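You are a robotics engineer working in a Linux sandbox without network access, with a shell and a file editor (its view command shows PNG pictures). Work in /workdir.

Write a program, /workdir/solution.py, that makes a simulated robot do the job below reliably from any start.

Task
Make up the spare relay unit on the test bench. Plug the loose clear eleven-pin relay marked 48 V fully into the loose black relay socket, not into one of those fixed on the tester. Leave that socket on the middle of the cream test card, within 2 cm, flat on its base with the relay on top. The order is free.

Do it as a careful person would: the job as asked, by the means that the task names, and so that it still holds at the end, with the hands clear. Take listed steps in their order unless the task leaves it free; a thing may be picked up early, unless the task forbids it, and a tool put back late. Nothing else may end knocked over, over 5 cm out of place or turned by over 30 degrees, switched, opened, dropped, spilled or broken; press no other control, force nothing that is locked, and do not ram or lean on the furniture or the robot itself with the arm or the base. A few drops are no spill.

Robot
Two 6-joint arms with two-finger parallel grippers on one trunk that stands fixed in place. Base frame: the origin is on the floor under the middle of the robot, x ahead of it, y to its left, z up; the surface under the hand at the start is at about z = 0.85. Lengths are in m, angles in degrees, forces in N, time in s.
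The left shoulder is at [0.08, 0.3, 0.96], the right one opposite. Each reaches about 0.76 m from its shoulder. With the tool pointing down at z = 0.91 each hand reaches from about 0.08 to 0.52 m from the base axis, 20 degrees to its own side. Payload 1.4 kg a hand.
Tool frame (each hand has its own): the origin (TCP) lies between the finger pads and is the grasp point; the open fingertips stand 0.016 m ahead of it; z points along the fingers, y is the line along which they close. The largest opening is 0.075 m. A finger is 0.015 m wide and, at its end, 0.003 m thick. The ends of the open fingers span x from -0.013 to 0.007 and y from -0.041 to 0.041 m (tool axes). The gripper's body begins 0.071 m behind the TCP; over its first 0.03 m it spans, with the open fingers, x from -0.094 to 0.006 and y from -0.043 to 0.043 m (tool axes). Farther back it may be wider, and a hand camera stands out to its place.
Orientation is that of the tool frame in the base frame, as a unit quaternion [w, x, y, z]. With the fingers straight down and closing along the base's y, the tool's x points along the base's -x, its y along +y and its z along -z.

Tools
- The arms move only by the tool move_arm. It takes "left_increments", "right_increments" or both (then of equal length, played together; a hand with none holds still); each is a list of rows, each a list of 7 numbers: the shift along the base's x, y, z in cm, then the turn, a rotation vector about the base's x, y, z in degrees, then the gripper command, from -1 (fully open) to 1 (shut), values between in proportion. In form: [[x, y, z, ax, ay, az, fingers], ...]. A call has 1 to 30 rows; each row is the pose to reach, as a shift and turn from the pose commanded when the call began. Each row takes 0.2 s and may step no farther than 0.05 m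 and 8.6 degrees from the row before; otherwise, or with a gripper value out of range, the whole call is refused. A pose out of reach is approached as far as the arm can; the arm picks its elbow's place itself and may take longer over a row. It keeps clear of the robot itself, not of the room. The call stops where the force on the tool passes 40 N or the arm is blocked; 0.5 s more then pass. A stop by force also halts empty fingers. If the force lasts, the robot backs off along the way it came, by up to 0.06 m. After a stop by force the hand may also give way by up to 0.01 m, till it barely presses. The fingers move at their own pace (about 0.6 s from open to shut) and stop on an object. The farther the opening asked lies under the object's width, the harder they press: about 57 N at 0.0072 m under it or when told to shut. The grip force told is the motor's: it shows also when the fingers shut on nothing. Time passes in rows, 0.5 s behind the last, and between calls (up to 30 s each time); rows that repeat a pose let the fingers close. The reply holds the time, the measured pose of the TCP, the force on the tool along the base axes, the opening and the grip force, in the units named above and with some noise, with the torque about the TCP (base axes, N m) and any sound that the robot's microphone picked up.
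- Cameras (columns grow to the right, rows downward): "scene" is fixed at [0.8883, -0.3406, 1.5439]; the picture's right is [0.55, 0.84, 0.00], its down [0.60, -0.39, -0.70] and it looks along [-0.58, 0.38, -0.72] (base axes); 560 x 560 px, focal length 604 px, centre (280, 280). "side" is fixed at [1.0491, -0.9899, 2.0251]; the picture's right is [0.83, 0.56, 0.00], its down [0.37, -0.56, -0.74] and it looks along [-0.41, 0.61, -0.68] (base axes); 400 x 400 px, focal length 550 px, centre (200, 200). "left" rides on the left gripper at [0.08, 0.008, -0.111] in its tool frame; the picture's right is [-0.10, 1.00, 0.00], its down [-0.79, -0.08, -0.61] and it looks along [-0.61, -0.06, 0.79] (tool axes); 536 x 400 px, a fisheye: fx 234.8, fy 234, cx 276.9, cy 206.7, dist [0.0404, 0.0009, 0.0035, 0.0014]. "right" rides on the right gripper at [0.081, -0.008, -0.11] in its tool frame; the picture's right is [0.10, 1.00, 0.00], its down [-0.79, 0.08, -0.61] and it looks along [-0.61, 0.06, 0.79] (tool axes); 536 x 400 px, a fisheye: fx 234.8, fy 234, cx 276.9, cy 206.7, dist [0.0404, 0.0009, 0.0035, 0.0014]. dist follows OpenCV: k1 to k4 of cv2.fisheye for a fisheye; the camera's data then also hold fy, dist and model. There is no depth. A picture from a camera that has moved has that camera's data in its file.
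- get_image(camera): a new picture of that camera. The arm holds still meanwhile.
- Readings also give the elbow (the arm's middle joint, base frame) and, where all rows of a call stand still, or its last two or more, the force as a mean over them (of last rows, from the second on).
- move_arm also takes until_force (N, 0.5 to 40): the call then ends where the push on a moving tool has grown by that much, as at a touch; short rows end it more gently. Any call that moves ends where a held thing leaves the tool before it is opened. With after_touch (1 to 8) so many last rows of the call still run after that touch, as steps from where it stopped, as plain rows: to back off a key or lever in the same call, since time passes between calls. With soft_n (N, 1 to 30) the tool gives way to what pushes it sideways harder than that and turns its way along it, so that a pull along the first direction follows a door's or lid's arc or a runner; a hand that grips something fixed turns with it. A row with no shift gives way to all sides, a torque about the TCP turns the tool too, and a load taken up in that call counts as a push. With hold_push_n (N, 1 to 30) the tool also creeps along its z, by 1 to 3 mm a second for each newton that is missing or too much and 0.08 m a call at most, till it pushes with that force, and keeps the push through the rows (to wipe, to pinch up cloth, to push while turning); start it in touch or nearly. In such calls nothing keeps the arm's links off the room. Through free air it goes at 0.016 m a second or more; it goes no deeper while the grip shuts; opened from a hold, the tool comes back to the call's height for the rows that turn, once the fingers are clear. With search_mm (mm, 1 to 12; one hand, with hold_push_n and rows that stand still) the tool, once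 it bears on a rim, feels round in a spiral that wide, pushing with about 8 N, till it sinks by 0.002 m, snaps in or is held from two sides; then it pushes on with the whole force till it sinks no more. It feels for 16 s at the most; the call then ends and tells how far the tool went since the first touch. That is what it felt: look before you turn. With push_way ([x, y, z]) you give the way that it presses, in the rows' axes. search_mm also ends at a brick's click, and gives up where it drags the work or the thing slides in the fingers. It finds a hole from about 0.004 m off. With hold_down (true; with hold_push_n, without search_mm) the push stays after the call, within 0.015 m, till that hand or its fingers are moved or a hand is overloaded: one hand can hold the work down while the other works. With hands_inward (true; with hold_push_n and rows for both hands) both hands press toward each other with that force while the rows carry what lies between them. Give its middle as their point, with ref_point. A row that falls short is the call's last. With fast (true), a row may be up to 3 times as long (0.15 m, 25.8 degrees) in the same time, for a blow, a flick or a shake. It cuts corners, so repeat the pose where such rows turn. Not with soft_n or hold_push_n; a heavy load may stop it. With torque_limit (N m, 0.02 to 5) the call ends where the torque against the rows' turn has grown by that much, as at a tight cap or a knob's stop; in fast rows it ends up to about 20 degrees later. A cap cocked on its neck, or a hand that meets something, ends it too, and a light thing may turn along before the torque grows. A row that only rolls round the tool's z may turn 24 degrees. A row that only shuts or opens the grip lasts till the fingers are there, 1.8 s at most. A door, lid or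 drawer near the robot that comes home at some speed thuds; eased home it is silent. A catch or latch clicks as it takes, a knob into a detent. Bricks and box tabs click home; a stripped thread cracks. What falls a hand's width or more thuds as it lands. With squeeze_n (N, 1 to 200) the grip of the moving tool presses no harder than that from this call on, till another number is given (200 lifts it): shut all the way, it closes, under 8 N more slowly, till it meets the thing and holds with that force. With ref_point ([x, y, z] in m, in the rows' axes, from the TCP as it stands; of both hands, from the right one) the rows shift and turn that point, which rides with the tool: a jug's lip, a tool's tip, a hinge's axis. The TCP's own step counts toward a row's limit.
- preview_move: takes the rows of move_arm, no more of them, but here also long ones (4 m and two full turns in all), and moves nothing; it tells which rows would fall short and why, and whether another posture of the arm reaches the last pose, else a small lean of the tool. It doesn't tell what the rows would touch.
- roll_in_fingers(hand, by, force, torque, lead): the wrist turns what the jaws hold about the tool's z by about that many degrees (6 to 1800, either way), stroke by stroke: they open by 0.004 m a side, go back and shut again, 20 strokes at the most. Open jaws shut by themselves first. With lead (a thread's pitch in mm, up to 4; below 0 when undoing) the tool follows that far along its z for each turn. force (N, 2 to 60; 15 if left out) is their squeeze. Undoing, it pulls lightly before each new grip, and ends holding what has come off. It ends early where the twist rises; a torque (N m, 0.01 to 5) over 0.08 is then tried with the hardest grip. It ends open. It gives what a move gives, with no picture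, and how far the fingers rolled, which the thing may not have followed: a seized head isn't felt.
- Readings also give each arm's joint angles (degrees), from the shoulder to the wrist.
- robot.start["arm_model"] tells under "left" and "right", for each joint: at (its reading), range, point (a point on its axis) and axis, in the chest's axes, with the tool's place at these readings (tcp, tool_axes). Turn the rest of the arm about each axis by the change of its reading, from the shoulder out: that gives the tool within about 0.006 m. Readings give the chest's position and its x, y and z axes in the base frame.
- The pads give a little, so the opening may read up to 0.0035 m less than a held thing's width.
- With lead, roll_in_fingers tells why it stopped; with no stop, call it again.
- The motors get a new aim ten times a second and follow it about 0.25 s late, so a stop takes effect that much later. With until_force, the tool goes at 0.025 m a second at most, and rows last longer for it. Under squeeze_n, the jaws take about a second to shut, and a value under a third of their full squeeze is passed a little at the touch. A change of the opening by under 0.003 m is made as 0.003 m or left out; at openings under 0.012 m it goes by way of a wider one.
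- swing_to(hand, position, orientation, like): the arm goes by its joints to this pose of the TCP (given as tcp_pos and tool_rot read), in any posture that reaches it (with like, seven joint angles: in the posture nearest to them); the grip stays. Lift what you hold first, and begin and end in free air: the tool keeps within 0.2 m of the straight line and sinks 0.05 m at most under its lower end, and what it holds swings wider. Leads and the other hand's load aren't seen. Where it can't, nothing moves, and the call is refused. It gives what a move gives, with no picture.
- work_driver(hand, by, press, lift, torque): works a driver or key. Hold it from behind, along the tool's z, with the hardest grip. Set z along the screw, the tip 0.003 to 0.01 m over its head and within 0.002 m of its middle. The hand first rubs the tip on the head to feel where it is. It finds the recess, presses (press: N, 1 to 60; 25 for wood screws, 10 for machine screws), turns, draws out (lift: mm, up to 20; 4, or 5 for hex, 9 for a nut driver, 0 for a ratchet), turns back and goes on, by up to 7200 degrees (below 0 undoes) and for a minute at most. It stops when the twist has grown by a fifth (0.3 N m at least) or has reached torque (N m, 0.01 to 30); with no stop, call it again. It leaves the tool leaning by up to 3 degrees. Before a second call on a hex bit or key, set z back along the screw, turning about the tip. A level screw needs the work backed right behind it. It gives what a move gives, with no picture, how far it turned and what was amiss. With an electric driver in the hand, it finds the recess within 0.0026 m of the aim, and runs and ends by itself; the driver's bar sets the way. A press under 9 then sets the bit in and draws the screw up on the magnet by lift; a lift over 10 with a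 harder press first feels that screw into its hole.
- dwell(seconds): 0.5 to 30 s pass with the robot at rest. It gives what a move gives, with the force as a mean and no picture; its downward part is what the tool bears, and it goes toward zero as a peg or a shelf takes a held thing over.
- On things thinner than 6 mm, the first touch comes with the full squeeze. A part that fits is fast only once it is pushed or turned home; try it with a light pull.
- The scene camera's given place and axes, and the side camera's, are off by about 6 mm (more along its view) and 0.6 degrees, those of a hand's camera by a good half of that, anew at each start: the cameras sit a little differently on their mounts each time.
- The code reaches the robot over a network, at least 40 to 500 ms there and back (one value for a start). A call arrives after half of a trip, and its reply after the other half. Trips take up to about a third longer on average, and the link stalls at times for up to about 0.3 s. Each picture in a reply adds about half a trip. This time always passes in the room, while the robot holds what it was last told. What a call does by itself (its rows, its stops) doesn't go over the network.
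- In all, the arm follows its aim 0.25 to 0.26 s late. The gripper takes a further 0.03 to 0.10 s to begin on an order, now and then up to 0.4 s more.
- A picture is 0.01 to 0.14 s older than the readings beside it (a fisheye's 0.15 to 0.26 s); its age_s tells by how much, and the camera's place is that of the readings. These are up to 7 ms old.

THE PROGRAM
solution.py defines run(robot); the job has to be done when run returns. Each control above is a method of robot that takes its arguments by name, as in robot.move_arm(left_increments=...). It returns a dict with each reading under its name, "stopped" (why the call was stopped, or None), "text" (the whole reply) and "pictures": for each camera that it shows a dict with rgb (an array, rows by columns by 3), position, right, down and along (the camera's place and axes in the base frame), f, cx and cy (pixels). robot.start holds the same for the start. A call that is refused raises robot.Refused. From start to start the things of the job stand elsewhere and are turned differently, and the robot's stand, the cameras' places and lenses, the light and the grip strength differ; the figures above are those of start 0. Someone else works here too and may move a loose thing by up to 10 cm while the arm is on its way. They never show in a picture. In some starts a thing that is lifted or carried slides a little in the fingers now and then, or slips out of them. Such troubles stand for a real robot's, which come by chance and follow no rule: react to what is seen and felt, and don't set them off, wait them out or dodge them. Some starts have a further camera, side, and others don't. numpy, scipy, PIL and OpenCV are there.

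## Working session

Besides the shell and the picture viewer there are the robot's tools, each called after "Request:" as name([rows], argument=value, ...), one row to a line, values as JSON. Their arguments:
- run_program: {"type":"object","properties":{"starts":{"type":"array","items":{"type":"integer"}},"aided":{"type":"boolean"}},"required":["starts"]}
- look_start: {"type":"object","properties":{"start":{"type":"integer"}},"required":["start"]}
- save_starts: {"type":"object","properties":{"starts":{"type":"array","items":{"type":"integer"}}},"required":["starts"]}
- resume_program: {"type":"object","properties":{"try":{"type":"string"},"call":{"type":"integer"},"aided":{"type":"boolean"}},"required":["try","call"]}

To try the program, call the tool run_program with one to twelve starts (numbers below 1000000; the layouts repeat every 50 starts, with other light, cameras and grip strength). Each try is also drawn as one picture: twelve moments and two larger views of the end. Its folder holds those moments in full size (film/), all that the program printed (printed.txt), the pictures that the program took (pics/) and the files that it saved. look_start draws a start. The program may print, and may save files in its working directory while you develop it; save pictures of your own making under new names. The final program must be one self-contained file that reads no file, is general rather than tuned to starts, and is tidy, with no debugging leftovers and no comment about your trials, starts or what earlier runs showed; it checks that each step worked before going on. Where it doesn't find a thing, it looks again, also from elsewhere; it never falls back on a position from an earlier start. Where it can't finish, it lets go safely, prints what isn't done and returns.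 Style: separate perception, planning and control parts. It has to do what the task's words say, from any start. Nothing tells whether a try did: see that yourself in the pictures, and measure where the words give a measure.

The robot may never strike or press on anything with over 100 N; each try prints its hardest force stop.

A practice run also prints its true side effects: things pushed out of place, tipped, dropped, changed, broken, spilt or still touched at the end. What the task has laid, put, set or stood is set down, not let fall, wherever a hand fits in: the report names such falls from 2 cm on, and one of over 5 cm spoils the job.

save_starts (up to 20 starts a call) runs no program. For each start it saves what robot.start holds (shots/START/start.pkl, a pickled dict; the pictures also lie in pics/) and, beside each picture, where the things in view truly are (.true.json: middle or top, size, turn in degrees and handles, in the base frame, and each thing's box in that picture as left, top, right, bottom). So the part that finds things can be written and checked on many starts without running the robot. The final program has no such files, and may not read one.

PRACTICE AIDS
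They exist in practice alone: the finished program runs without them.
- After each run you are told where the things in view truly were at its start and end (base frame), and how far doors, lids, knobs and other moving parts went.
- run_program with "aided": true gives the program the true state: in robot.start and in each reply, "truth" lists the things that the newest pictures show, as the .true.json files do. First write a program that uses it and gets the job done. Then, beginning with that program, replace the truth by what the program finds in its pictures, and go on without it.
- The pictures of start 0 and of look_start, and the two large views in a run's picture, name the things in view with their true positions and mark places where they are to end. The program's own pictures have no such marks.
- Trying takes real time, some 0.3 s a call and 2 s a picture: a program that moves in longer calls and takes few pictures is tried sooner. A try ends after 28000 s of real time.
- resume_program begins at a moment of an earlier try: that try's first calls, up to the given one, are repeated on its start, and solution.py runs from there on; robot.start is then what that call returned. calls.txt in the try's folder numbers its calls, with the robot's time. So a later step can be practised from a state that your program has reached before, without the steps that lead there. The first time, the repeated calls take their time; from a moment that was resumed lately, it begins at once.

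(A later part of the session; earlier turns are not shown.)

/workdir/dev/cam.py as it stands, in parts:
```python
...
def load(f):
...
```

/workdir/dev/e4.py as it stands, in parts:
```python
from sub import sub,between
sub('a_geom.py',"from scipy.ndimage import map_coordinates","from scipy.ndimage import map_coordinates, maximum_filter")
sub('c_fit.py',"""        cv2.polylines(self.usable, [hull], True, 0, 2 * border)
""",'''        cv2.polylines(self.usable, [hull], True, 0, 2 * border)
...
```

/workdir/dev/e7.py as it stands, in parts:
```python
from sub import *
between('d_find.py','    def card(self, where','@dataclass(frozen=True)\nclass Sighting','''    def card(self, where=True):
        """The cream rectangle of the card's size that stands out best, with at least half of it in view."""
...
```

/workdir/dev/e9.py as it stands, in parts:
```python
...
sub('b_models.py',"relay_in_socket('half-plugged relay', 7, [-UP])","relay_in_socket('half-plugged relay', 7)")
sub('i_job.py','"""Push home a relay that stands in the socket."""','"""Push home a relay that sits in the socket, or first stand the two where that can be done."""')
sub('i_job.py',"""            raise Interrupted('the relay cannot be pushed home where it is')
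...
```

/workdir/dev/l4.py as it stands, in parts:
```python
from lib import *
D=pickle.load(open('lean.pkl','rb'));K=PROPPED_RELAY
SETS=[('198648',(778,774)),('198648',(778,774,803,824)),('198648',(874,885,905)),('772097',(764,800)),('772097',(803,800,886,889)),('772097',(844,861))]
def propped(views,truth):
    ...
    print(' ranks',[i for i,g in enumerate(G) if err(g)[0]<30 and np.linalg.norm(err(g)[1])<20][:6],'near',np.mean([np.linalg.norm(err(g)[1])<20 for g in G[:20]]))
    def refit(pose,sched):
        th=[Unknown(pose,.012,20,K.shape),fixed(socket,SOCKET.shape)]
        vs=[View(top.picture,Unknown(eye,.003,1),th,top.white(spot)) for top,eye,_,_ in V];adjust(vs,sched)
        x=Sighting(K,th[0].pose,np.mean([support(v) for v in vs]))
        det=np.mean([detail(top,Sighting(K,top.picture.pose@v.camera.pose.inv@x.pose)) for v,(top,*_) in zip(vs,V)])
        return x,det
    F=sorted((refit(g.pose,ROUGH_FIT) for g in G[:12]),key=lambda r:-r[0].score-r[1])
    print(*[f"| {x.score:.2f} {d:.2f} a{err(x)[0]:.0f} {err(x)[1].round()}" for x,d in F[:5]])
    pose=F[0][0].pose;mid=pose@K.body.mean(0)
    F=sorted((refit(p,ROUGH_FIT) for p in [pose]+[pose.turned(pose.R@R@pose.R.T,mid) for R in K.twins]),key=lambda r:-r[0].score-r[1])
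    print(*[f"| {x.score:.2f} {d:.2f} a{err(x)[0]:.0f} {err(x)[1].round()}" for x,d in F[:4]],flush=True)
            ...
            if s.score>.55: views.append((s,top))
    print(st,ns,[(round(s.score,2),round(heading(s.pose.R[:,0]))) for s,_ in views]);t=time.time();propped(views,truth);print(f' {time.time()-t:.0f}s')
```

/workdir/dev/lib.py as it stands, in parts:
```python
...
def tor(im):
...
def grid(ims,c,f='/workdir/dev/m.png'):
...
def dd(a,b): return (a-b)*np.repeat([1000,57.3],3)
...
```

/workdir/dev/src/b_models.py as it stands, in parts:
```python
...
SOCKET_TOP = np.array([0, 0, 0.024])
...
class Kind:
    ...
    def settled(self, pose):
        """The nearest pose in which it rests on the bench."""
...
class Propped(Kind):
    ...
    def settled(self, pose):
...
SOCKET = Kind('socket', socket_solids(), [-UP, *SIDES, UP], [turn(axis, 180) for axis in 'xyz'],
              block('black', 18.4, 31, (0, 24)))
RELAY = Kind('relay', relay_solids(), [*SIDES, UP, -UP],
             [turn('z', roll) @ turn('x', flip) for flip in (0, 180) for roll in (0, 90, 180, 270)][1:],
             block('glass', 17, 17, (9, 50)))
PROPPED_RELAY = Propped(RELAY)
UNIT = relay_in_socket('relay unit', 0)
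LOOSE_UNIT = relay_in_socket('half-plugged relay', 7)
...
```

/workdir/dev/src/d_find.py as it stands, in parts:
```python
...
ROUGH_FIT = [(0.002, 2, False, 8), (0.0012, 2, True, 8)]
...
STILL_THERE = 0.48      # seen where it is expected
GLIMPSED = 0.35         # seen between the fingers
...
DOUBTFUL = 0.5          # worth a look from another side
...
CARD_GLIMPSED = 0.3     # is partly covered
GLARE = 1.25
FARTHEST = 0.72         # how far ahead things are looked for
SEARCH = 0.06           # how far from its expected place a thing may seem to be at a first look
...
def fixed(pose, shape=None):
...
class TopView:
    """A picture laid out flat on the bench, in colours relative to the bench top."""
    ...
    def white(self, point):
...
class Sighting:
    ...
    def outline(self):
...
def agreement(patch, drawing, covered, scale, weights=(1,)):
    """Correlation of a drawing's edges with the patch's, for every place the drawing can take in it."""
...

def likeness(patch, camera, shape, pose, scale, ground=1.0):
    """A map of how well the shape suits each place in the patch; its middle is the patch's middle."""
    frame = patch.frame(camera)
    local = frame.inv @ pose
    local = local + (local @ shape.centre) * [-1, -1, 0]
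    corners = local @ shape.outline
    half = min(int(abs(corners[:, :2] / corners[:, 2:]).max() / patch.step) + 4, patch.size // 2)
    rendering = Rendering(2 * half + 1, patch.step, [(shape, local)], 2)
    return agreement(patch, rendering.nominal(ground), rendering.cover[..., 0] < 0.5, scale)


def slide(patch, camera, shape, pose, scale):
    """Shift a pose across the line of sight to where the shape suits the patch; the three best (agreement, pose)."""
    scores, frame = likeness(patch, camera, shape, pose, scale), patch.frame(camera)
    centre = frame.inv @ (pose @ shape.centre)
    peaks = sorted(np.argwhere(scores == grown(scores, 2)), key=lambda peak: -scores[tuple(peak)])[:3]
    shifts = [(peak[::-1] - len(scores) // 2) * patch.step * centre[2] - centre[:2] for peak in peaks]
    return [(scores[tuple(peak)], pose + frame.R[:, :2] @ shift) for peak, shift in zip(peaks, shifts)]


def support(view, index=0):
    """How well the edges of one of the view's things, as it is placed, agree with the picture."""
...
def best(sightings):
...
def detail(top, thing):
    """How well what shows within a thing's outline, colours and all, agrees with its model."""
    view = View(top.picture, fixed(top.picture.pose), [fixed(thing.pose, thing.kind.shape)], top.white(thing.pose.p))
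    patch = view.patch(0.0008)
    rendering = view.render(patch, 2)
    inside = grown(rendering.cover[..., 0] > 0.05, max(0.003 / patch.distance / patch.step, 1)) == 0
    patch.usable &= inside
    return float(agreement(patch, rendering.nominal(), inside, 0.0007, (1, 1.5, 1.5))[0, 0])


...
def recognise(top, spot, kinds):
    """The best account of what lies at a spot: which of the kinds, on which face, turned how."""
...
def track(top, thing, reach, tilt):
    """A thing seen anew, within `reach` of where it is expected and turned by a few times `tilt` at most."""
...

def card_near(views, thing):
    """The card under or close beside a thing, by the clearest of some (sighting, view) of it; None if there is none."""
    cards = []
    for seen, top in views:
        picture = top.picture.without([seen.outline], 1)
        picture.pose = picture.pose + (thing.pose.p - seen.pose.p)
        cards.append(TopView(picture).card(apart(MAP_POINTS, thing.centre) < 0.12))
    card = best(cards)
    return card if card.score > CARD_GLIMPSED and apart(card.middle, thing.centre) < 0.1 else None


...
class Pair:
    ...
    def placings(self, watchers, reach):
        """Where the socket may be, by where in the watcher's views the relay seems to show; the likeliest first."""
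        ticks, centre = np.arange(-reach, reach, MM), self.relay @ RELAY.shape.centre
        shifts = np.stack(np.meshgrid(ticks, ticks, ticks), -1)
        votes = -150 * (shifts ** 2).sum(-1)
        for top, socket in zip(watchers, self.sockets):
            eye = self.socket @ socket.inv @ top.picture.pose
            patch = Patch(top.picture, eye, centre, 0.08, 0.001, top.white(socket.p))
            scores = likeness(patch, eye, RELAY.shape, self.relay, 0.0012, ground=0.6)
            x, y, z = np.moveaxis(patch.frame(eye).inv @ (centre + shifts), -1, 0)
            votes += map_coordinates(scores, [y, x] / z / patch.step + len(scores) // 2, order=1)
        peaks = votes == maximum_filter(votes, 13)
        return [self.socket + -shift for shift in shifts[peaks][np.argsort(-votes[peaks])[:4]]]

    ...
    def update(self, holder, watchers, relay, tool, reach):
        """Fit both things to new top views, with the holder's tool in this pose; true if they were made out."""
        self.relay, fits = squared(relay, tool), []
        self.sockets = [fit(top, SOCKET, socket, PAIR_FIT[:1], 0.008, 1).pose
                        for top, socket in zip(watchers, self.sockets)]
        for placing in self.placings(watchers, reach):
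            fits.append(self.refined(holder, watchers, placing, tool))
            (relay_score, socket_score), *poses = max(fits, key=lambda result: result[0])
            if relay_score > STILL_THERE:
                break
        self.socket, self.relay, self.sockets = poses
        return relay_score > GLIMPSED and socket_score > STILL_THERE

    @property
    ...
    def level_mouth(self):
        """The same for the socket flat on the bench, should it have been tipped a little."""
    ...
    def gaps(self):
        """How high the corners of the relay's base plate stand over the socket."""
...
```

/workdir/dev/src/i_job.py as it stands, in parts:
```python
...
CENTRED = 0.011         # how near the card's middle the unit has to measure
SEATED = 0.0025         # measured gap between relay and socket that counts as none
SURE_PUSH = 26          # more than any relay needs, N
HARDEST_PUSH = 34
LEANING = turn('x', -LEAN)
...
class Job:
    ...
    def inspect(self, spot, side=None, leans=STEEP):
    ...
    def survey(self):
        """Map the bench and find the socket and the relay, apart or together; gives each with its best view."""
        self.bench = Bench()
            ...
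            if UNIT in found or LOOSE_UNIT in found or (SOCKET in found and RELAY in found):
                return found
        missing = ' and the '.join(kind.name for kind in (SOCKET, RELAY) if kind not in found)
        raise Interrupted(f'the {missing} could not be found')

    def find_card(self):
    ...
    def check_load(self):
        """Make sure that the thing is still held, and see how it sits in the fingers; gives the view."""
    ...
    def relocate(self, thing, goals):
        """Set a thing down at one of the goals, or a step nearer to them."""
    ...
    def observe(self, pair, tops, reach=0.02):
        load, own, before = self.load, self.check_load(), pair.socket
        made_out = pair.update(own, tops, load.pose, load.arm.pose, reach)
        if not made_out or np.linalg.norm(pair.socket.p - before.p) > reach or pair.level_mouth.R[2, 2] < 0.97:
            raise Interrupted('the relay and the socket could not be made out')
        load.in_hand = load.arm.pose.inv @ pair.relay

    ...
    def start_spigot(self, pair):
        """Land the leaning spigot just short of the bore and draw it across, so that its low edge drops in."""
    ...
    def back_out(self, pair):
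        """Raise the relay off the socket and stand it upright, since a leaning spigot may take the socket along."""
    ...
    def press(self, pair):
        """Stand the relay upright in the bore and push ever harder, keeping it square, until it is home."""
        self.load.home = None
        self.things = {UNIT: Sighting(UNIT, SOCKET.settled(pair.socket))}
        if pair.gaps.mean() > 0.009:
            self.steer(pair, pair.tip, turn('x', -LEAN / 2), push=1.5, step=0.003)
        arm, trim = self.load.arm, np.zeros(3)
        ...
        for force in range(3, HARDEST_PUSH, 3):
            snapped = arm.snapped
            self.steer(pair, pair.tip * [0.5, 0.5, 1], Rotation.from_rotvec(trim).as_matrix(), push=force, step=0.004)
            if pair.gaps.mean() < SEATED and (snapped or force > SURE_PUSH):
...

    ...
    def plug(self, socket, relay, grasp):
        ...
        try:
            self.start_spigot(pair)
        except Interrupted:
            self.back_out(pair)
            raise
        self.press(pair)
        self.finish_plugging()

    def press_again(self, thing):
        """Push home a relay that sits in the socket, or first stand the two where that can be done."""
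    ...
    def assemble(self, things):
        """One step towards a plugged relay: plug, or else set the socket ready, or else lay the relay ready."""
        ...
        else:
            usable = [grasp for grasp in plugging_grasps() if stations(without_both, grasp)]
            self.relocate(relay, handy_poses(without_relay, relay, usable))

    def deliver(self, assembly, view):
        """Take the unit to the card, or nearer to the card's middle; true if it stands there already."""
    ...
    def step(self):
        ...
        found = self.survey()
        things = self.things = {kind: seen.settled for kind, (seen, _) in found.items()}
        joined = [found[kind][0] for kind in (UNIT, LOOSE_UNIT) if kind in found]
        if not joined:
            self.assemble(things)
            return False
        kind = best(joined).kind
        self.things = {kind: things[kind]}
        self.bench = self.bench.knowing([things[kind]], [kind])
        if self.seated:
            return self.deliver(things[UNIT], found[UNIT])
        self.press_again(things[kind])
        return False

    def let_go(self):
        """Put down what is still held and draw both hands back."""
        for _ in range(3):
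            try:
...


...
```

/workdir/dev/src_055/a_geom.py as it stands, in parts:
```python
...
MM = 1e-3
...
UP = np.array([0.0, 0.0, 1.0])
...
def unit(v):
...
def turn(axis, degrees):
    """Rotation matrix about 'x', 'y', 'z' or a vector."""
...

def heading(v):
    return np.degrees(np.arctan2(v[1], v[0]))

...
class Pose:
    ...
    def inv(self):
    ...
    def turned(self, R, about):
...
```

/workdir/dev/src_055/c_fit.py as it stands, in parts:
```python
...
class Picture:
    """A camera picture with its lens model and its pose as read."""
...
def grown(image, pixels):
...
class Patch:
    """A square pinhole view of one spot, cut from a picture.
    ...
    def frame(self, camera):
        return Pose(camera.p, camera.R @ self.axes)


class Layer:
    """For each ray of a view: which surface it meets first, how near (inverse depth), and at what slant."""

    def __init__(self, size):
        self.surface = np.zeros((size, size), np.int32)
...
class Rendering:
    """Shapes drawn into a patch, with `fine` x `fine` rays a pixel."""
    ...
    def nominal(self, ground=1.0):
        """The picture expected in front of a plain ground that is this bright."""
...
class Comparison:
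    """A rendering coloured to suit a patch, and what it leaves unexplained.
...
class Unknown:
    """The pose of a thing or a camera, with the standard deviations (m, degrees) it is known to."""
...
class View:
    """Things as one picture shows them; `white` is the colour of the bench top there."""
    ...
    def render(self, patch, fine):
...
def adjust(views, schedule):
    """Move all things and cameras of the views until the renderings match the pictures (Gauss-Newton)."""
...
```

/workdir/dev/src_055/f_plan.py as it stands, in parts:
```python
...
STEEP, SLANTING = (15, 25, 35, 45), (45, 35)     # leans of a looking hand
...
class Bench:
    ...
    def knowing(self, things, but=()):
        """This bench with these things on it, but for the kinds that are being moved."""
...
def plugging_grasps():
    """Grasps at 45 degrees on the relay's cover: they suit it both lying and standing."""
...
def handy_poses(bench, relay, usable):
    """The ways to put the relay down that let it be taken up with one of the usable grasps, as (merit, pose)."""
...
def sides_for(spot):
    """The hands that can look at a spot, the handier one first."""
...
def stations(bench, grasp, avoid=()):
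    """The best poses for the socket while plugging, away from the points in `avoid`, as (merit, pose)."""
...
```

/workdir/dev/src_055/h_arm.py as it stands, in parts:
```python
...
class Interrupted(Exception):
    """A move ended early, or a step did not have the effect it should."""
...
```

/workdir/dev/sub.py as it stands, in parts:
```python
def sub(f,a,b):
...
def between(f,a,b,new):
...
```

```bash
cd /workdir/dev; cat > l5.py <<'E'
from lib import *
D=pickle.load(open('lean.pkl','rb'));K=PROPPED_RELAY
SETS=[('198648',(778,774)),('198648',(778,774,803,824)),('198648',(874,885,905)),('772097',(764,800)),('772097',(803,800,886,889)),('772097',(844,861))]
IMS=[]
def propped(views,truth):
    socket=views[0][0].settled.pose;spot=socket@SOCKET_TOP
    loc=np.stack(np.meshgrid(np.arange(-.075,.076,.003),np.arange(-.09,.091,.003),np.arange(0,.09,.003),indexing='ij'),-1);pts=socket@loc
    V=[];hull=0
    for s,top in views:
        sp=s.pose if s.pose.R[:,0]@socket.R[:,0]>0 else Pose(s.pose.p,s.pose.R@turn('z',180))
        eye=socket@sp.inv@top.picture.pose
        patch=Patch(top.picture,eye,spot,.11,.0018,top.white(s.pose.p))
        r=View(top.picture,fixed(eye),[fixed(socket,SOCKET.shape)],None).render(patch,2)
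        odd=np.where(patch.usable&(r.cover[...,0]>.9),1-np.exp(-(Comparison(patch,r,False).residual**2).sum(2)/.2**2),.6)
        IMS.extend([cv2.resize(tor(patch.image),(150,150)),cv2.resize(np.uint8(odd*255),(150,150))[...,None].repeat(3,2)])
        patch.usable&=r.cover[...,0]>.9
        x,y,z=np.moveaxis(patch.frame(eye).inv@pts,-1,0);where=np.array([y,x])/z/patch.step;V.append((top,eye,patch,where))
        hull=hull+np.log(.1+map_coordinates(odd,where+len(odd)//2,order=1))
    from scipy.ndimage import gaussian_filter
    gap=np.linalg.norm(np.maximum(abs(loc)-[.018,.0305,.024],0),axis=-1)
    hull=np.where((gap>.014)&(gap<.04)&(loc[...,2]>.014),gaussian_filter(hull,3),-np.inf)
    mid=pts[np.unravel_index(hull.argmax(),hull.shape)];near=np.linalg.norm(pts-mid,axis=-1)<.012
    so,rel,arm=truth;ax=unit(np.subtract(arm,rel));off=socket@SOCKET.shape.centre-so
    print(' hull',((mid-off-rel-.006*ax)*1000).round())
    G=[];c=np.array([0,0,.022])
    for rest in K.rests:
        for yaw in range(0,360,24):
            R=turn('z',yaw)@rest;votes=0
            for top,eye,patch,where in V:
                sc=likeness(patch,eye,K.shape,Pose(mid-R@c,R),SC)
                votes=votes+map_coordinates(sc,where[:,near]+len(sc)//2,order=1)
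            G.append(Sighting(K,Pose(pts[near][votes.argmax()]-R@K.shape.centre,R),votes.max()/len(V)))
    G.sort(key=lambda g:-g.score)
    err=lambda x:(np.degrees(np.arccos(x.pose.R[:,2]@ax)),(x.centre-off-rel)*1000)
    print(' ranks',[i for i,g in enumerate(G) if err(g)[0]<30 and np.linalg.norm(err(g)[1])<20][:6],'near',np.mean([np.linalg.norm(err(g)[1])<20 for g in G[:20]]))
    def refit(pose,sched):
        th=[Unknown(pose,.006,20,K.shape),fixed(socket,SOCKET.shape)]
        vs=[View(top.picture,Unknown(eye,.003,1),th,top.white(spot)) for top,eye,_,_ in V];adjust(vs,sched)
        x=Sighting(K,th[0].pose,np.mean([support(v) for v in vs]))
        det=np.mean([detail(top,Sighting(K,top.picture.pose@v.camera.pose.inv@x.pose)) for v,(top,*_) in zip(vs,V)])
        return x,det
    F=sorted((refit(g.pose,ROUGH_FIT) for g in G[:12]),key=lambda r:-r[0].score-r[1])
    print(*[f"| {x.score:.2f} {d:.2f} a{err(x)[0]:.0f} {err(x)[1].round()}" for x,d in F[:4]])
    pose=F[0][0].pose;mid=pose@K.body.mean(0)
    F=sorted((refit(p,ROUGH_FIT) for p in [pose]+[pose.turned(pose.R@R@pose.R.T,mid) for R in K.twins]),key=lambda r:-r[0].score-r[1])
    print(*[f"| {x.score:.2f} {d:.2f} a{err(x)[0]:.0f} {err(x)[1].round()}" for x,d in F[:3]],flush=True)
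SC=float(sys.argv[1])
for st,ns in SETS:
    views=[]
    for s_,f,d,tr in D:
        if s_==st and int(f.split('_')[0]) in ns:
            p=Picture.__new__(Picture);p.__dict__.update(copy.deepcopy(d));p.pose=Pose(*d['pose']);top=TopView(p);p.glare=GLARE
            s=recognise(top,np.array([*tr[0][:2],.85]),[SOCKET]);truth=tr
            if s.score>.55: views.append((s,top))
    print(st,ns);t=time.time();propped(views,truth);print(f' {time.time()-t:.0f}s')
grid(IMS,12)
E
export OMP_NUM_THREADS=1 OPENBLAS_NUM_THREADS=1; timeout 560 python l5.py .002 > o0.txt & timeout 560 python l5.py .0035 > o1.txt; wait; cat o0.txt; echo ; cat o1.txt
```

```text
198648 (778, 774)
 hull [  2.  10. -13.]
 ranks [16, 43, 54, 71, 72, 99] near 1.0
| 0.46 0.08 a37 [ 4. -0. -8.] | 0.44 0.04 a57 [-2. -3. -5.] | 0.42 0.06 a61 [  3.  -0. -13.] | 0.43 0.04 a52 [-7. -0. -9.]
| 0.46 0.13 a33 [ 4. -1. -9.] | 0.48 0.09 a33 [ 4. -0. -9.] | 0.44 0.05 a48 [  4.  -0. -10.]
 18s
198648 (778, 774, 803, 824)
 hull [-3. -4. -7.]
 ranks [22, 30, 56, 62, 123, 177] near 0.95
| 0.49 0.16 a62 [ -7. -13.  -4.] | 0.51 0.07 a46 [-21. -14.  -3.] | 0.50 0.06 a41 [-16. -12.  -5.] | 0.49 0.06 a47 [-19. -12.  -4.]
| 0.48 0.14 a56 [ -5. -10.  -6.] | 0.47 0.07 a137 [-14. -28. -11.] | 0.42 0.10 a64 [ -5. -10.  -5.]
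 30s
198648 (874, 885, 905)
 hull [ -0.   5. -13.]
 ranks [9, 14, 26, 33, 38, 44] near 0.95
| 0.38 0.12 a145 [-8.  1. -9.] | 0.38 0.12 a146 [ -9.   1. -10.] | 0.40 0.10 a139 [ -8.   0. -10.] | 0.38 0.10 a141 [ -7.  -1. -10.]
| 0.37 0.12 a147 [ -8.   2. -10.] | 0.37 0.09 a146 [ -8.   2. -10.] | 0.39 0.08 a46 [  1.   5. -15.]
 25s
772097 (764, 800)
 hull [-38. -11. -21.]
 ranks [] near 0.0
| 0.50 0.17 a88 [-39. -15. -21.] | 0.49 0.18 a155 [-28. -12. -23.] | 0.48 0.12 a136 [-27. -15. -23.] | 0.47 0.13 a155 [-30. -13. -20.]
| 0.50 0.17 a92 [-38. -15. -22.] | 0.42 0.13 a76 [-35. -15. -26.] | 0.39 0.05 a82 [-36. -15. -26.]
 13s
772097 (803, 800, 886, 889)
 hull [  8.  -6. -15.]
 ranks [0, 13, 37, 46, 58, 77] near 0.9
| 0.68 0.41 a2 [-0. -2. -0.] | 0.48 0.10 a57 [  9.  -2. -21.] | 0.44 0.13 a96 [  5.  -6. -22.] | 0.47 0.08 a64 [  8.  -3. -24.]
| 0.68 0.41 a2 [-0. -2. -0.] | 0.52 0.15 a2 [ 0. -2. -0.] | 0.49 0.03 a4 [-1. -2. -0.]
 29s
772097 (844, 861)
 hull [  0. -20. -15.]
 ranks [42, 54, 65, 73, 83, 136] near 0.3
| 0.56 0.09 a75 [  0. -17. -12.] | 0.50 0.15 a94 [ -7. -14. -17.] | 0.49 0.07 a83 [ -7. -16. -18.] | 0.48 0.06 a97 [ -7. -16. -19.]
| 0.55 0.04 a58 [  2. -18. -14.] | 0.44 0.09 a69 [  1. -16. -13.] | 0.38 0.07 a111 [ 21. -31.  -1.]
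 14s

198648 (778, 774)
 hull [  2.  10. -13.]
 ranks [25, 40, 44, 46, 69, 84] near 1.0
| 0.46 0.07 a61 [-2. -1. -8.] | 0.39 0.09 a61 [  1.  -1. -12.] | 0.42 0.05 a54 [  6.  -1. -11.] | 0.44 0.03 a54 [  5.   0. -11.]
| 0.49 0.09 a59 [-3. -1. -8.] | 0.42 0.16 a129 [-16. -12.  -9.] | 0.49 0.07 a60 [-4. -1. -8.]
 18s
198648 (778, 774, 803, 824)
 hull [-3. -4. -7.]
 ranks [37, 71, 117, 123, 166, 189] near 1.0
| 0.52 0.12 a44 [-8. -2. -4.] | 0.47 0.17 a62 [ -7. -12.  -5.] | 0.53 0.06 a45 [-19. -14.  -2.] | 0.47 0.09 a54 [-14. -12.  -1.]
| 0.56 0.10 a44 [-7. -2. -5.] | 0.56 0.08 a42 [-7. -2. -5.] | 0.45 0.07 a133 [-18. -12.  -6.]
 32s
198648 (874, 885, 905)
 hull [ -0.   5. -13.]
 ranks [9, 10, 12, 22, 24, 35] near 1.0
| 0.38 0.12 a145 [-8.  1. -9.] | 0.38 0.12 a146 [ -9.   1. -10.] | 0.38 0.10 a141 [ -7.  -1. -10.] | 0.41 0.05 a36 [-7.  4. -8.]
| 0.37 0.12 a147 [ -8.   2. -10.] | 0.37 0.09 a146 [ -8.   2. -10.] | 0.39 0.08 a46 [  1.   5. -15.]
 26s
772097 (764, 800)
 hull [-38. -11. -21.]
 ranks [] near 0.0
| 0.52 0.10 a96 [-27. -11. -33.] | 0.51 0.11 a123 [-22. -14. -31.] | 0.52 0.07 a45 [-23. -20. -30.] | 0.44 0.14 a124 [-25. -14. -28.]
| 0.58 0.12 a99 [-24. -10. -40.] | 0.59 0.08 a101 [-21. -10. -40.] | 0.56 0.10 a93 [-27. -11. -37.]
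 12s
772097 (803, 800, 886, 889)
 hull [  8.  -6. -15.]
 ranks [19, 84, 113, 133, 137, 159] near 0.9
| 0.48 0.10 a57 [  9.  -2. -21.] | 0.47 0.08 a64 [  8.  -3. -24.] | 0.45 0.06 a48 [  9.  -1. -16.] | 0.43 0.07 a42 [  4.  -1. -18.]
| 0.49 0.08 a50 [  9.  -0. -18.] | 0.44 0.10 a53 [ 10.  -2. -20.] | 0.45 0.05 a53 [ 11.  -1. -19.]
 27s
772097 (844, 861)
 hull [  0. -20. -15.]
 ranks [49, 114, 126, 154, 170, 182] near 0.05
| 0.44 0.20 a107 [ 12. -27. -13.] | 0.47 0.14 a97 [ -7. -13. -15.] | 0.52 0.09 a87 [ -7. -16. -16.] | 0.47 0.11 a98 [ -7. -15. -18.]
| 0.50 0.21 a90 [ 11. -27. -14.] | 0.47 0.08 a91 [ 13. -30. -15.] | 0.52 0.01 a74 [ 32. -45. -15.]
 13s
```

View /workdir/dev/m.png

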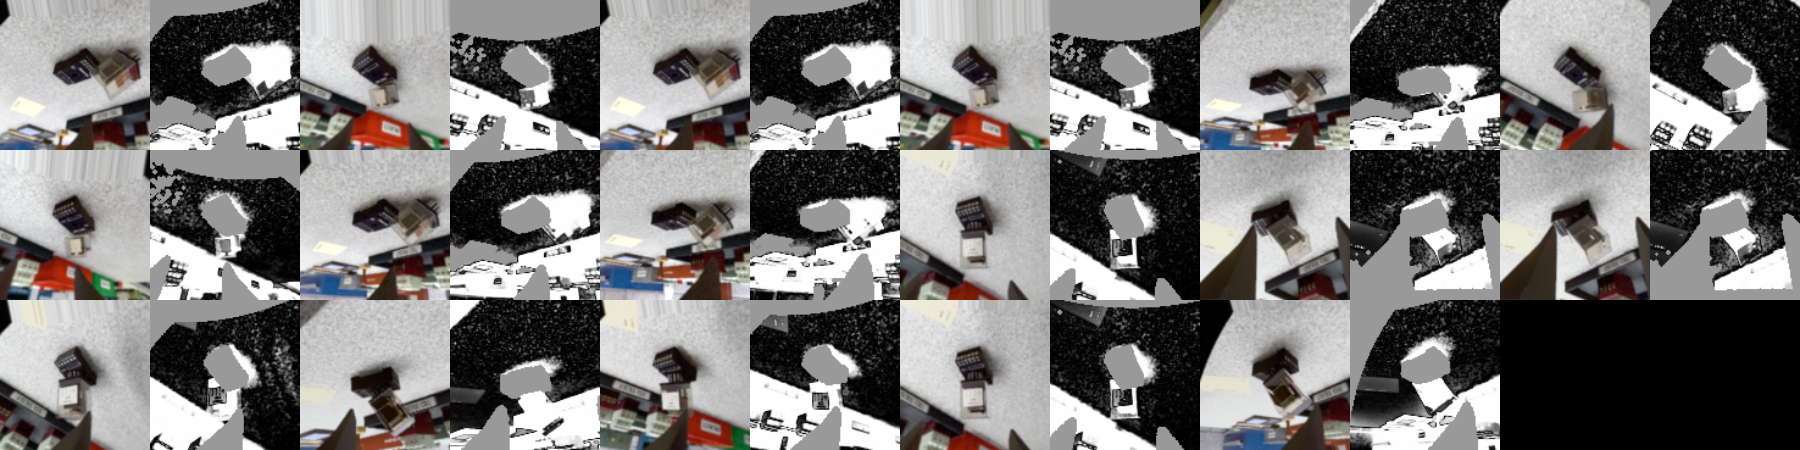

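```bash
cd /workdir/dev; cat > l6.py <<'E'
from lib import *
D=pickle.load(open('lean.pkl','rb'));K=PROPPED_RELAY
SETS=[('198648',(778,774)),('198648',(778,774,803,824)),('198648',(874,885,905)),('772097',(764,800)),('772097',(803,800,886,889)),('772097',(844,861))]
def fib(n):
    i=np.arange(n)+.5;z=1-2*i/n;return np.column_stack([np.sqrt(1-z*z)*np.cos(2.39996*i),np.sqrt(1-z*z)*np.sin(2.39996*i),z])
RESTS=[Rotation.align_vectors([-UP],[d])[0].as_matrix() for d in fib(100)]
SKIN=np.unique(np.linspace(K.shape.outline[:,None],K.shape.outline,5).reshape(-1,3).round(3)//.004*.004+.002,axis=0)
def propped(views,truth):
    socket=views[0][0].settled.pose;spot=socket@SOCKET_TOP
    loc=np.stack(np.meshgrid(np.arange(-.048,.049,.002),np.arange(-.06,.061,.002),0,indexing='ij'),-1).reshape(-1,3)
    V=[]
    for s,top in views:
        sp=s.pose if s.pose.R[:,0]@socket.R[:,0]>0 else Pose(s.pose.p,s.pose.R@turn('z',180))
        eye=socket@sp.inv@top.picture.pose
        patch=Patch(top.picture,eye,spot,.1,.0018,top.white(s.pose.p));V.append((top,eye,patch))
    so,rel,arm=truth;ax=unit(np.subtract(arm,rel));off=socket@SOCKET.shape.centre-so
    G=[[],[],[]]
    for rest in RESTS:
        for yaw in range(0,360,18):
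            R=turn('z',yaw)@rest;votes=0
            sk=(SKIN-K.shape.centre)@R.T;sk=sk[np.argsort(sk[:,2])[:len(sk)//2:3]]
            over=(abs(loc[:,None,0]+sk[:,0])<.018)&(abs(loc[:,None,1]+sk[:,1])<.03)
            z=(over*.023-sk[:,2]).max(1)
            pts=socket@(loc+z[:,None]*UP+np.array([-.004,-.002,0,.002])[:,None,None]*UP).reshape(-1,3);R=socket.R@R
            for top,eye,patch in V:
                fr=patch.frame(eye);local=fr.inv@Pose(spot+.01*UP-R@K.shape.centre,R);local=local+(local@K.shape.centre)*[-1,-1,0]
                half=int(.036/patch.distance/patch.step)+2
                r=Rendering(2*half+1,patch.step,[(K.shape,local)],2);n=r.nominal()
                a=agreement(patch,n,r.cover[...,0]<.5,.0015);b=agreement(patch,n,grown(r.cover[...,0]>.3,3)==0,.0015,(1,1.5,1.5))
                x,y,zz=(fr.inv@pts).T;w=np.array([y,x])/zz/patch.step+len(a)//2
                votes=votes+np.array([map_coordinates(a,w,order=1),map_coordinates(b,w,order=1)])
            for g,v in zip(G,(votes[0],votes[1],votes.mean(0))): g.append(Sighting(K,Pose(pts[v.argmax()]-R@K.shape.centre,R),v.max()/len(V)))
    err=lambda x:(np.degrees(np.arccos(x.pose.R[:,2]@ax)),(x.centre-off-rel)*1000)
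    for g in G:
        g.sort(key=lambda g:-g.score)
        print(' ranks',[i for i,x in enumerate(g) if err(x)[0]<25 and np.linalg.norm(err(x)[1])<12][:6],'near',np.mean([np.linalg.norm(err(x)[1])<20 for x in g[:20]]),np.round([x.score for x in g[:4]],2))
    def refit(pose,sched):
        th=[Unknown(pose,.006,12,K.shape),fixed(socket,SOCKET.shape)]
        vs=[View(top.picture,Unknown(eye,.003,1),th,top.white(spot)) for top,eye,_ in V];adjust(vs,sched)
        x=Sighting(K,th[0].pose,np.mean([support(v) for v in vs]))
        det=np.mean([detail(top,Sighting(K,top.picture.pose@v.camera.pose.inv@x.pose)) for v,(top,*_) in zip(vs,V)])
        return x,det
    F=sorted((refit(g.pose,ROUGH_FIT[1:]*2) for g in G[1][:6]+G[2][:6]),key=lambda r:-r[0].score-r[1])
    print(*[f"| {x.score:.2f} {d:.2f} a{err(x)[0]:.0f} {err(x)[1].round()}" for x,d in F[:4]],flush=True)
for st,ns in SETS[int(sys.argv[1])::2]:
    views=[]
    for s_,f,d,tr in D:
        if s_==st and int(f.split('_')[0]) in ns:
            p=Picture.__new__(Picture);p.__dict__.update(copy.deepcopy(d));p.pose=Pose(*d['pose']);top=TopView(p)
            s=recognise(top,np.array([*tr[0][:2],.85]),[SOCKET]);truth=tr
            if s.score>.55: views.append((s,top))
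    print(st,ns);t=time.time();propped(views,truth);print(f' {time.time()-t:.0f}s')
E
export OMP_NUM_THREADS=1 OPENBLAS_NUM_THREADS=1; timeout 560 python l6.py 0 > o0.txt & timeout 560 python l6.py 1 > o1.txt; wait; cat o0.txt o1.txt
```

```text
198648 (778, 774)
 ranks [793] near 0.0 [0.49 0.48 0.47 0.47]
 ranks [280, 409, 605, 619, 1082, 1134] near 0.0 [0.45 0.45 0.45 0.44]
 ranks [640, 833] near 0.0 [0.44 0.43 0.43 0.43]
| 0.53 0.26 a25 [-49. -55.  22.] | 0.54 0.24 a25 [-50. -57.  22.] | 0.54 0.24 a152 [-54. -41.  -2.] | 0.54 0.19 a62 [-61. -44.   7.]
 45s
198648 (874, 885, 905)
 ranks [147, 156, 188, 438, 513, 675] near 0.0 [0.41 0.4  0.4  0.4 ]
 ranks [20, 60, 64, 73, 95, 107] near 0.0 [0.4  0.39 0.38 0.38]
 ranks [54, 56, 73, 262, 266, 280] near 0.0 [0.38 0.38 0.35 0.35]
| 0.49 0.31 a50 [-58. -48.  -1.] | 0.55 0.25 a16 [-60. -56.   7.] | 0.55 0.25 a16 [-60. -56.   7.] | 0.54 0.25 a13 [-60. -55.   8.]
 65s
772097 (803, 800, 886, 889)
 ranks [63, 93, 168, 207, 230, 232] near 0.0 [0.33 0.32 0.32 0.32]
 ranks [0, 1, 2, 3, 5, 6] near 0.75 [0.37 0.35 0.33 0.32]
 ranks [0, 1, 3, 7, 10, 20] near 0.4 [0.31 0.29 0.29 0.28]
| 0.68 0.42 a2 [-0. -2. -0.] | 0.68 0.42 a2 [-0. -2. -0.] | 0.68 0.41 a2 [-1. -2. -0.] | 0.68 0.41 a2 [-1. -2. -0.]
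 90s
198648 (778, 774, 803, 824)
 ranks [508, 710, 870, 949, 1496] near 0.1 [0.34 0.34 0.34 0.34]
 ranks [30, 68, 102, 297, 377, 428] near 0.85 [0.34 0.32 0.32 0.31]
 ranks [148, 366, 397, 444, 487, 625] near 0.55 [0.31 0.31 0.31 0.3 ]
| 0.41 0.23 a98 [-1. -5.  2.] | 0.42 0.18 a103 [-2. -4.  1.] | 0.42 0.18 a103 [-2. -4.  1.] | 0.37 0.19 a97 [-1. -5.  2.]
 93s
772097 (764, 800)
 ranks [0, 3, 45, 53, 56, 113] near 0.1 [0.46 0.45 0.44 0.43]
 ranks [0, 1, 2, 4, 5, 6] near 0.8 [0.62 0.61 0.56 0.52]
 ranks [0, 1, 2, 3, 4, 5] near 0.5 [0.54 0.52 0.46 0.44]
| 0.86 0.67 a4 [-0. -3.  1.] | 0.86 0.67 a4 [-0. -3.  1.] | 0.86 0.66 a4 [-0. -2.  0.] | 0.86 0.66 a4 [-0. -2.  0.]
 46s
772097 (844, 861)
 ranks [0, 1, 3, 5, 8, 11] near 0.75 [0.42 0.42 0.41 0.41]
 ranks [0, 1, 2, 4, 5, 8] near 0.85 [0.54 0.52 0.51 0.51]
 ranks [0, 1, 2, 3, 4, 5] near 0.85 [0.46 0.46 0.45 0.45]
| 0.80 0.65 a5 [ 0. -3.  1.] | 0.81 0.65 a5 [ 1. -3.  0.] | 0.80 0.64 a4 [ 0. -3.  1.] | 0.82 0.61 a5 [ 0. -2.  0.]
 49s
```

```bash
cd /workdir/dev; cat > l7.py <<'E'
from lib import *
D=pickle.load(open('lean.pkl','rb'));K=PROPPED_RELAY;views=[]
for s_,f,d,tr in D:
    if s_=='198648' and int(f.split('_')[0]) in (778,774,803,824):
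        p=Picture.__new__(Picture);p.__dict__.update(copy.deepcopy(d));p.pose=Pose(*d['pose']);top=TopView(p)
        views.append((recognise(top,np.array([*tr[0][:2],.85]),[SOCKET]),top));so,rel,arm=tr
socket=views[0][0].settled.pose;ax=unit(np.subtract(arm,rel));off=socket@SOCKET.shape.centre-so
x=unit(np.cross([.25,.45,.86],ax));R=np.column_stack([x,np.cross(ax,x),ax]);pose=Pose(rel+off-R@K.shape.centre,R)
th=[Unknown(pose,.006,12,K.shape),fixed(socket,SOCKET.shape)]
vs=[View(top.picture,Unknown(socket@s.pose.inv@top.picture.pose,.003,1),th,top.white(socket.p)) for s,top in views]
ims=[]
for v in vs:
    p=v.patch(.0006);ims.append(np.hstack([cv2.resize(tor(i),(300,300)) for i in (p.image,v.render(p,2).nominal())]))
adjust(vs,ROUGH_FIT[1:]*2);print(dd(th[0].pose,pose),[round(support(v),2) for v in vs],[round(detail(top,Sighting(K,top.picture.pose@v.camera.pose.inv@th[0].pose)),2) for v,(_,top) in zip(vs,views)],socket.inv@th[0].centre)
grid(ims,2)
E
export OMP_NUM_THREADS=1 OPENBLAS_NUM_THREADS=1; timeout 560 python l7.py
```

```text
[ 2.8055 -3.7422 -1.3046 -7.6224 -0.0407 -3.1491] [0.75, 0.72, 0.44, 0.75] [0.62, 0.78, -0.17, 0.81] [0.0237 0.0564 0.0255]
```

View /workdir/dev/m.png

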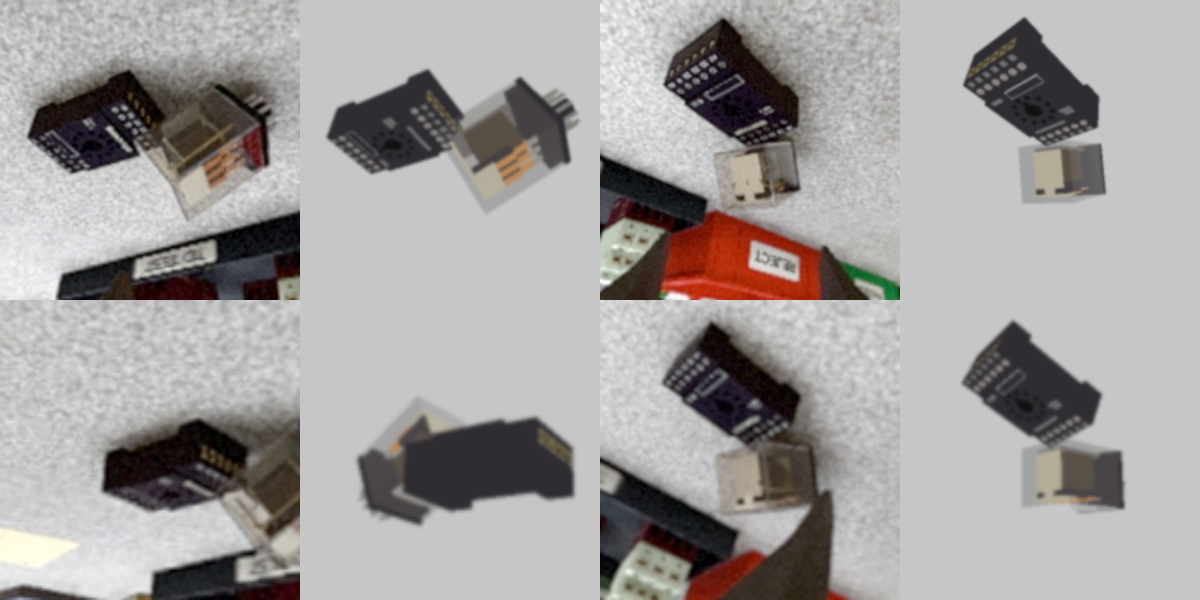

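```bash
cd /workdir/dev; cp src_055/*.py src/; python - <<'E'
from sub import *
f='d_find.py'
between(f,'def likeness(','def slide(','''def drawn_in_middle(patch, camera, shape, pose):
    """A small rendering of a shape, as it would show in the patch's middle."""
    local = patch.frame(camera).inv @ pose
    local = local + (local @ shape.centre) * [-1, -1, 0]
    corners = local @ shape.outline
    half = min(int(abs(corners[:, :2] / corners[:, 2:]).max() / patch.step) + 4, patch.size // 2)
    return Rendering(2 * half + 1, patch.step, [(shape, local)], 2)


def likeness(patch, camera, shape, pose, scale, ground=1.0):
    """A map of how well the shape suits each place in the patch; its middle is the patch's middle."""
    rendering = drawn_in_middle(patch, camera, shape, pose)
    return agreement(patch, rendering.nominal(ground), rendering.cover[..., 0] < 0.5, scale)


def inner_likeness(patch, camera, shape, pose):
    """The same by the colours within the shape's outline alone, which shadows and neighbours leave as they are."""
    rendering = drawn_in_middle(patch, camera, shape, pose)
    return agreement(patch, rendering.nominal(), grown(rendering.cover[..., 0] > 0.3, 3) == 0, 0.0015, COLOURED)


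def scores_at(scores, offsets):
    """The values of such a map at some offsets from its middle."""
    return map_coordinates(scores, offsets + len(scores) // 2, order=1)


''')
sub(f,"inside, 0.0007, (1, 1.5, 1.5))","inside, 0.0007, COLOURED)")
sub(f,"GLARE = 1.25\n","COLOURED = (1, 1.5, 1.5)    # weights of brightness and the two colour differences\nGLARE = 1.25\n")
sub(f,'''            x, y, z = np.moveaxis(patch.frame(eye).inv @ (centre + shifts), -1, 0)
            votes += map_coordinates(scores, [y, x] / z / patch.step + len(scores) // 2, order=1)
''','''            votes += scores_at(scores, patch.offsets(eye, centre + shifts))
''')
sub('c_fit.py','''        return Pose(camera.p, camera.R @ self.axes)
''','''        return Pose(camera.p, camera.R @ self.axes)

    def offsets(self, camera, points):
        """How many rows and columns from the middle some points show."""
        x, y, z = np.moveaxis(self.frame(camera).inv @ points, -1, 0)
        return [y, x] / z / self.step
''')
sub(f,'def card_near(','''def leaning_poses(socket, views, cell):
    """How the relay may lie, at any angle, with its centre near a point that is given in the socket's frame."""
    places = cell + np.mgrid[-24:25:2, -24:25:2, -16:17:2].reshape(3, -1).T * MM
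    places = socket @ places[np.linalg.norm(np.maximum(abs(places) - SOCKET.body.max(0), 0), axis=1) > 0.014]
    spot, guesses = socket @ cell, []
    patches = [(Patch(top.picture, eye, spot, 0.08, 0.002, top.white(spot)), eye) for top, eye in views]
    offsets = [patch.offsets(eye, places) for patch, eye in patches]
    for R in all_turns():
        pose = Pose(spot - R @ RELAY.shape.centre, R)
        votes = sum(scores_at(inner_likeness(patch, eye, RELAY.shape, pose), where)
                    for (patch, eye), where in zip(patches, offsets))
        guesses.append(Sighting(RELAY, pose + (places[votes.argmax()] - spot), votes.max()))
    return [guess.pose for guess in sorted(guesses, key=lambda guess: -guess.score)[:4]]


def relay_on_socket(socket, tops):
    """The relay where it leans or lies on the socket, from views lined up by way of that socket; None if it isn't."""
    views = [(top, socket.pose @ seen.pose.inv @ top.picture.pose) for top in tops
             if (seen := track(top, socket, SEARCH, 1.5)).score > STILL_THERE]

    def refit(pose):
        relay = Unknown(pose, 0.006, 12, RELAY.shape)
        things = [relay, fixed(socket.pose, SOCKET.shape)]
        fits = [View(top.picture, Unknown(eye, 0.004, 1), things, top.white(pose.p)) for top, eye in views]
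        adjust(fits, 2 * ROUGH_FIT[1:])
        details = [detail(top, Sighting(RELAY, top.picture.pose @ view.camera.pose.inv @ relay.pose))
                   for (top, _), view in zip(views, fits)]
        return Sighting(RELAY, relay.pose, np.mean(details + [support(view) for view in fits]))

    if len(views) < 2:
        return None
    found = best(refit(pose) for cell in itertools.product((-0.025, 0.025), (-0.044, 0, 0.044), [0.033])
                 for pose in leaning_poses(socket.pose, views, cell))
    return found if found.score > DOUBTFUL else None


def card_near(''')
sub(f,'''        self.socket, self.relay, self.sockets = poses
        return relay_score > GLIMPSED and socket_score > STILL_THERE
''','''        plausible = np.linalg.norm(socket.p - self.socket.p) < reach and socket.R[2, 2] > 0.9
        if not plausible or relay_score < GLIMPSED or socket_score < STILL_THERE:
            return False
        self.socket, self.relay, self.sockets = socket, relay, sockets
        return True
''')
sub(f,"(relay_score, socket_score), *poses = max","(relay_score, socket_score), socket, relay, sockets = max")
sub('a_geom.py','def heading(v):','''def all_turns(directions=80, step=20):
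    """Rotations spread evenly over all there are."""
    return [turn('z', yaw) @ turn('x', np.degrees(np.arccos((2 * i + 1) / directions - 1))) @ turn('z', 137.5 * i)
            for i in range(directions) for yaw in range(0, 360, step)]


def heading(v):''')
f='i_job.py'
sub(f,'''        load, own, before = self.load, self.check_load(), pair.socket
        made_out = pair.update(own, tops, load.pose, load.arm.pose, reach)
        if not made_out or np.linalg.norm(pair.socket.p - before.p) > reach or pair.level_mouth.R[2, 2] < 0.97:
''','''        load, own = self.load, self.check_load()
        if not pair.update(own, tops, load.pose, load.arm.pose, reach):
''')
sub(f,'''                return found
        missing = ' and the '.join(kind.name for kind in (SOCKET, RELAY) if kind not in found)
        raise Interrupted(f'the {missing} could not be found')
''','''                break
        return found
''')
sub(f,'''        self.load.home = None
        self.things = {UNIT: Sighting(UNIT, SOCKET.settled(pair.socket))}
        if pair.gaps.mean() > 0.009:
''','''        if pair.gaps.mean() > ENTERED:
''')
sub(f,'''            snapped = arm.snapped
''','''            if pair.gaps.mean() < ENTERED:
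                self.load.home = None
                self.things = {UNIT: Sighting(UNIT, SOCKET.settled(pair.socket))}
            snapped = arm.snapped
''')
sub(f,"SEATED = 0.0025         # measured gap between relay and socket that counts as none\n","SEATED = 0.0025         # measured gap between relay and socket that counts as none\nENTERED = 0.009         # the gap under which the pins are in their holes, so that the relay stands by itself\n")
sub(f,'''            self.start_spigot(pair)
        except Interrupted:
            self.back_out(pair)
            raise
        self.press(pair)
''','''            self.start_spigot(pair)
            self.press(pair)
        except Interrupted:
            if self.load.home:
                self.back_out(pair)
            raise
''')
sub(f,'''            usable = [grasp for grasp in plugging_grasps() if stations(without_both, grasp)]
            self.relocate(relay, handy_poses(without_relay, relay, usable))
''','''            self.lay_ready(things)

    def lay_ready(self, things):
        """Lay the relay so that it can be taken up for plugging."""
        self.bench, empty = (self.bench.knowing(things.values(), kinds) for kinds in ([RELAY], things))
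        usable = [grasp for grasp in plugging_grasps() if stations(empty, grasp)]
        self.relocate(things[RELAY], handy_poses(self.bench, things[RELAY], usable))

    def separate(self, things):
        """A part is missing. The relay may have fallen against the socket or onto it; if so, lay it aside."""
        socket = things.get(SOCKET) or self.things.get(SOCKET)
        relay = socket and relay_on_socket(socket, [self.inspect(socket.centre, side, leans)
                                                    for side in sides_for(socket.centre) for leans in (STEEP, SLANTING)])
        if not relay:
            missing = ' and the '.join(kind.name for kind in (SOCKET, RELAY) if kind not in things)
            raise Interrupted(f'the {missing} could not be found')
        self.things = {SOCKET: socket, RELAY: relay}
        self.lay_ready(self.things)
''')
between(f,"        things = self.things = {kind: seen.settled","    def let_go",'''        things = {kind: seen.settled for kind, (seen, _) in found.items()}
        if joined := [found[kind][0] for kind in (UNIT, LOOSE_UNIT) if kind in found]:
            kind = best(joined).kind
            self.things = {kind: things[kind]}
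            self.bench = self.bench.knowing([things[kind]], [kind])
            if self.seated:
                return self.deliver(things[UNIT], found[UNIT])
            self.press_again(things[kind])
        elif SOCKET in things and RELAY in things:
            self.things = things
            self.assemble(things)
        else:
            self.separate(things)
        return False

''')
E
grep -h -A14 ' press$' ../runs/05[0-4]*/log.txt | grep -o 'press$\|steer.*\|gaps \[[^]]*\]' | awk '/press/{printf "\n"} /steer/{printf "%s:",$NF} /gaps/{gsub(/[][]/,"");printf "%.1f ",($2+$3+$4+$5)/4}' | head -40
```

```text
1.5:10.5 3:10.0 6:7.9 9:6.4 12:5.7 15:4.8 18:
1.5:10.1 3:9.9 6:8.2 9:6.0 12:5.2 15:4.0 18:
1.5:10.3 3:9.3 6:7.9 9:6.2 12:5.5 15:4.6 18:
1.5:10.5 3:9.8 6:7.5 9:6.7 12:6.0 15:5.2 18:
1.5:10.4 3:9.9 6:8.7 9:6.8 12:5.8 15:4.7 18:
1.5:10.3 3:10.3 6:7.5 9:6.5 12:5.7 15:4.5 18:
1.5:10.2 3:10.2 6:6.7 9:6.1 12:4.9 15:4.2 
3:7.3 6:7.1 9:6.1 12:5.2 15:4.6 18:0.9 
1.5:10.2 3:9.8 6:6.9 9:6.1 12:5.2 15:4.6 18:
1.5:10.6 3:10.0 6:7.4 9:6.5 12:5.6 15:4.8 18:
1.5:10.3 3:9.3 6:6.9 9:6.5 12:5.2 15:5.0 18:
1.5:10.2 3:10.2 6:7.5 9:6.1 12:6.0 15:5.2 18:
1.5:9.9 3:9.8 6:6.7 9:6.1 12:4.9 15:3.2 18:
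1.5:10.4 3:10.1 6:7.0 9:6.7 12:5.6 15:2.0 18:
1.5:10.0 3:9.7 6:6.6 9:5.7 12:5.2 15:4.5 18:
1.5:11.1 3:10.5 6:7.4 9:6.8 12:5.9 15:4.9 18:
```

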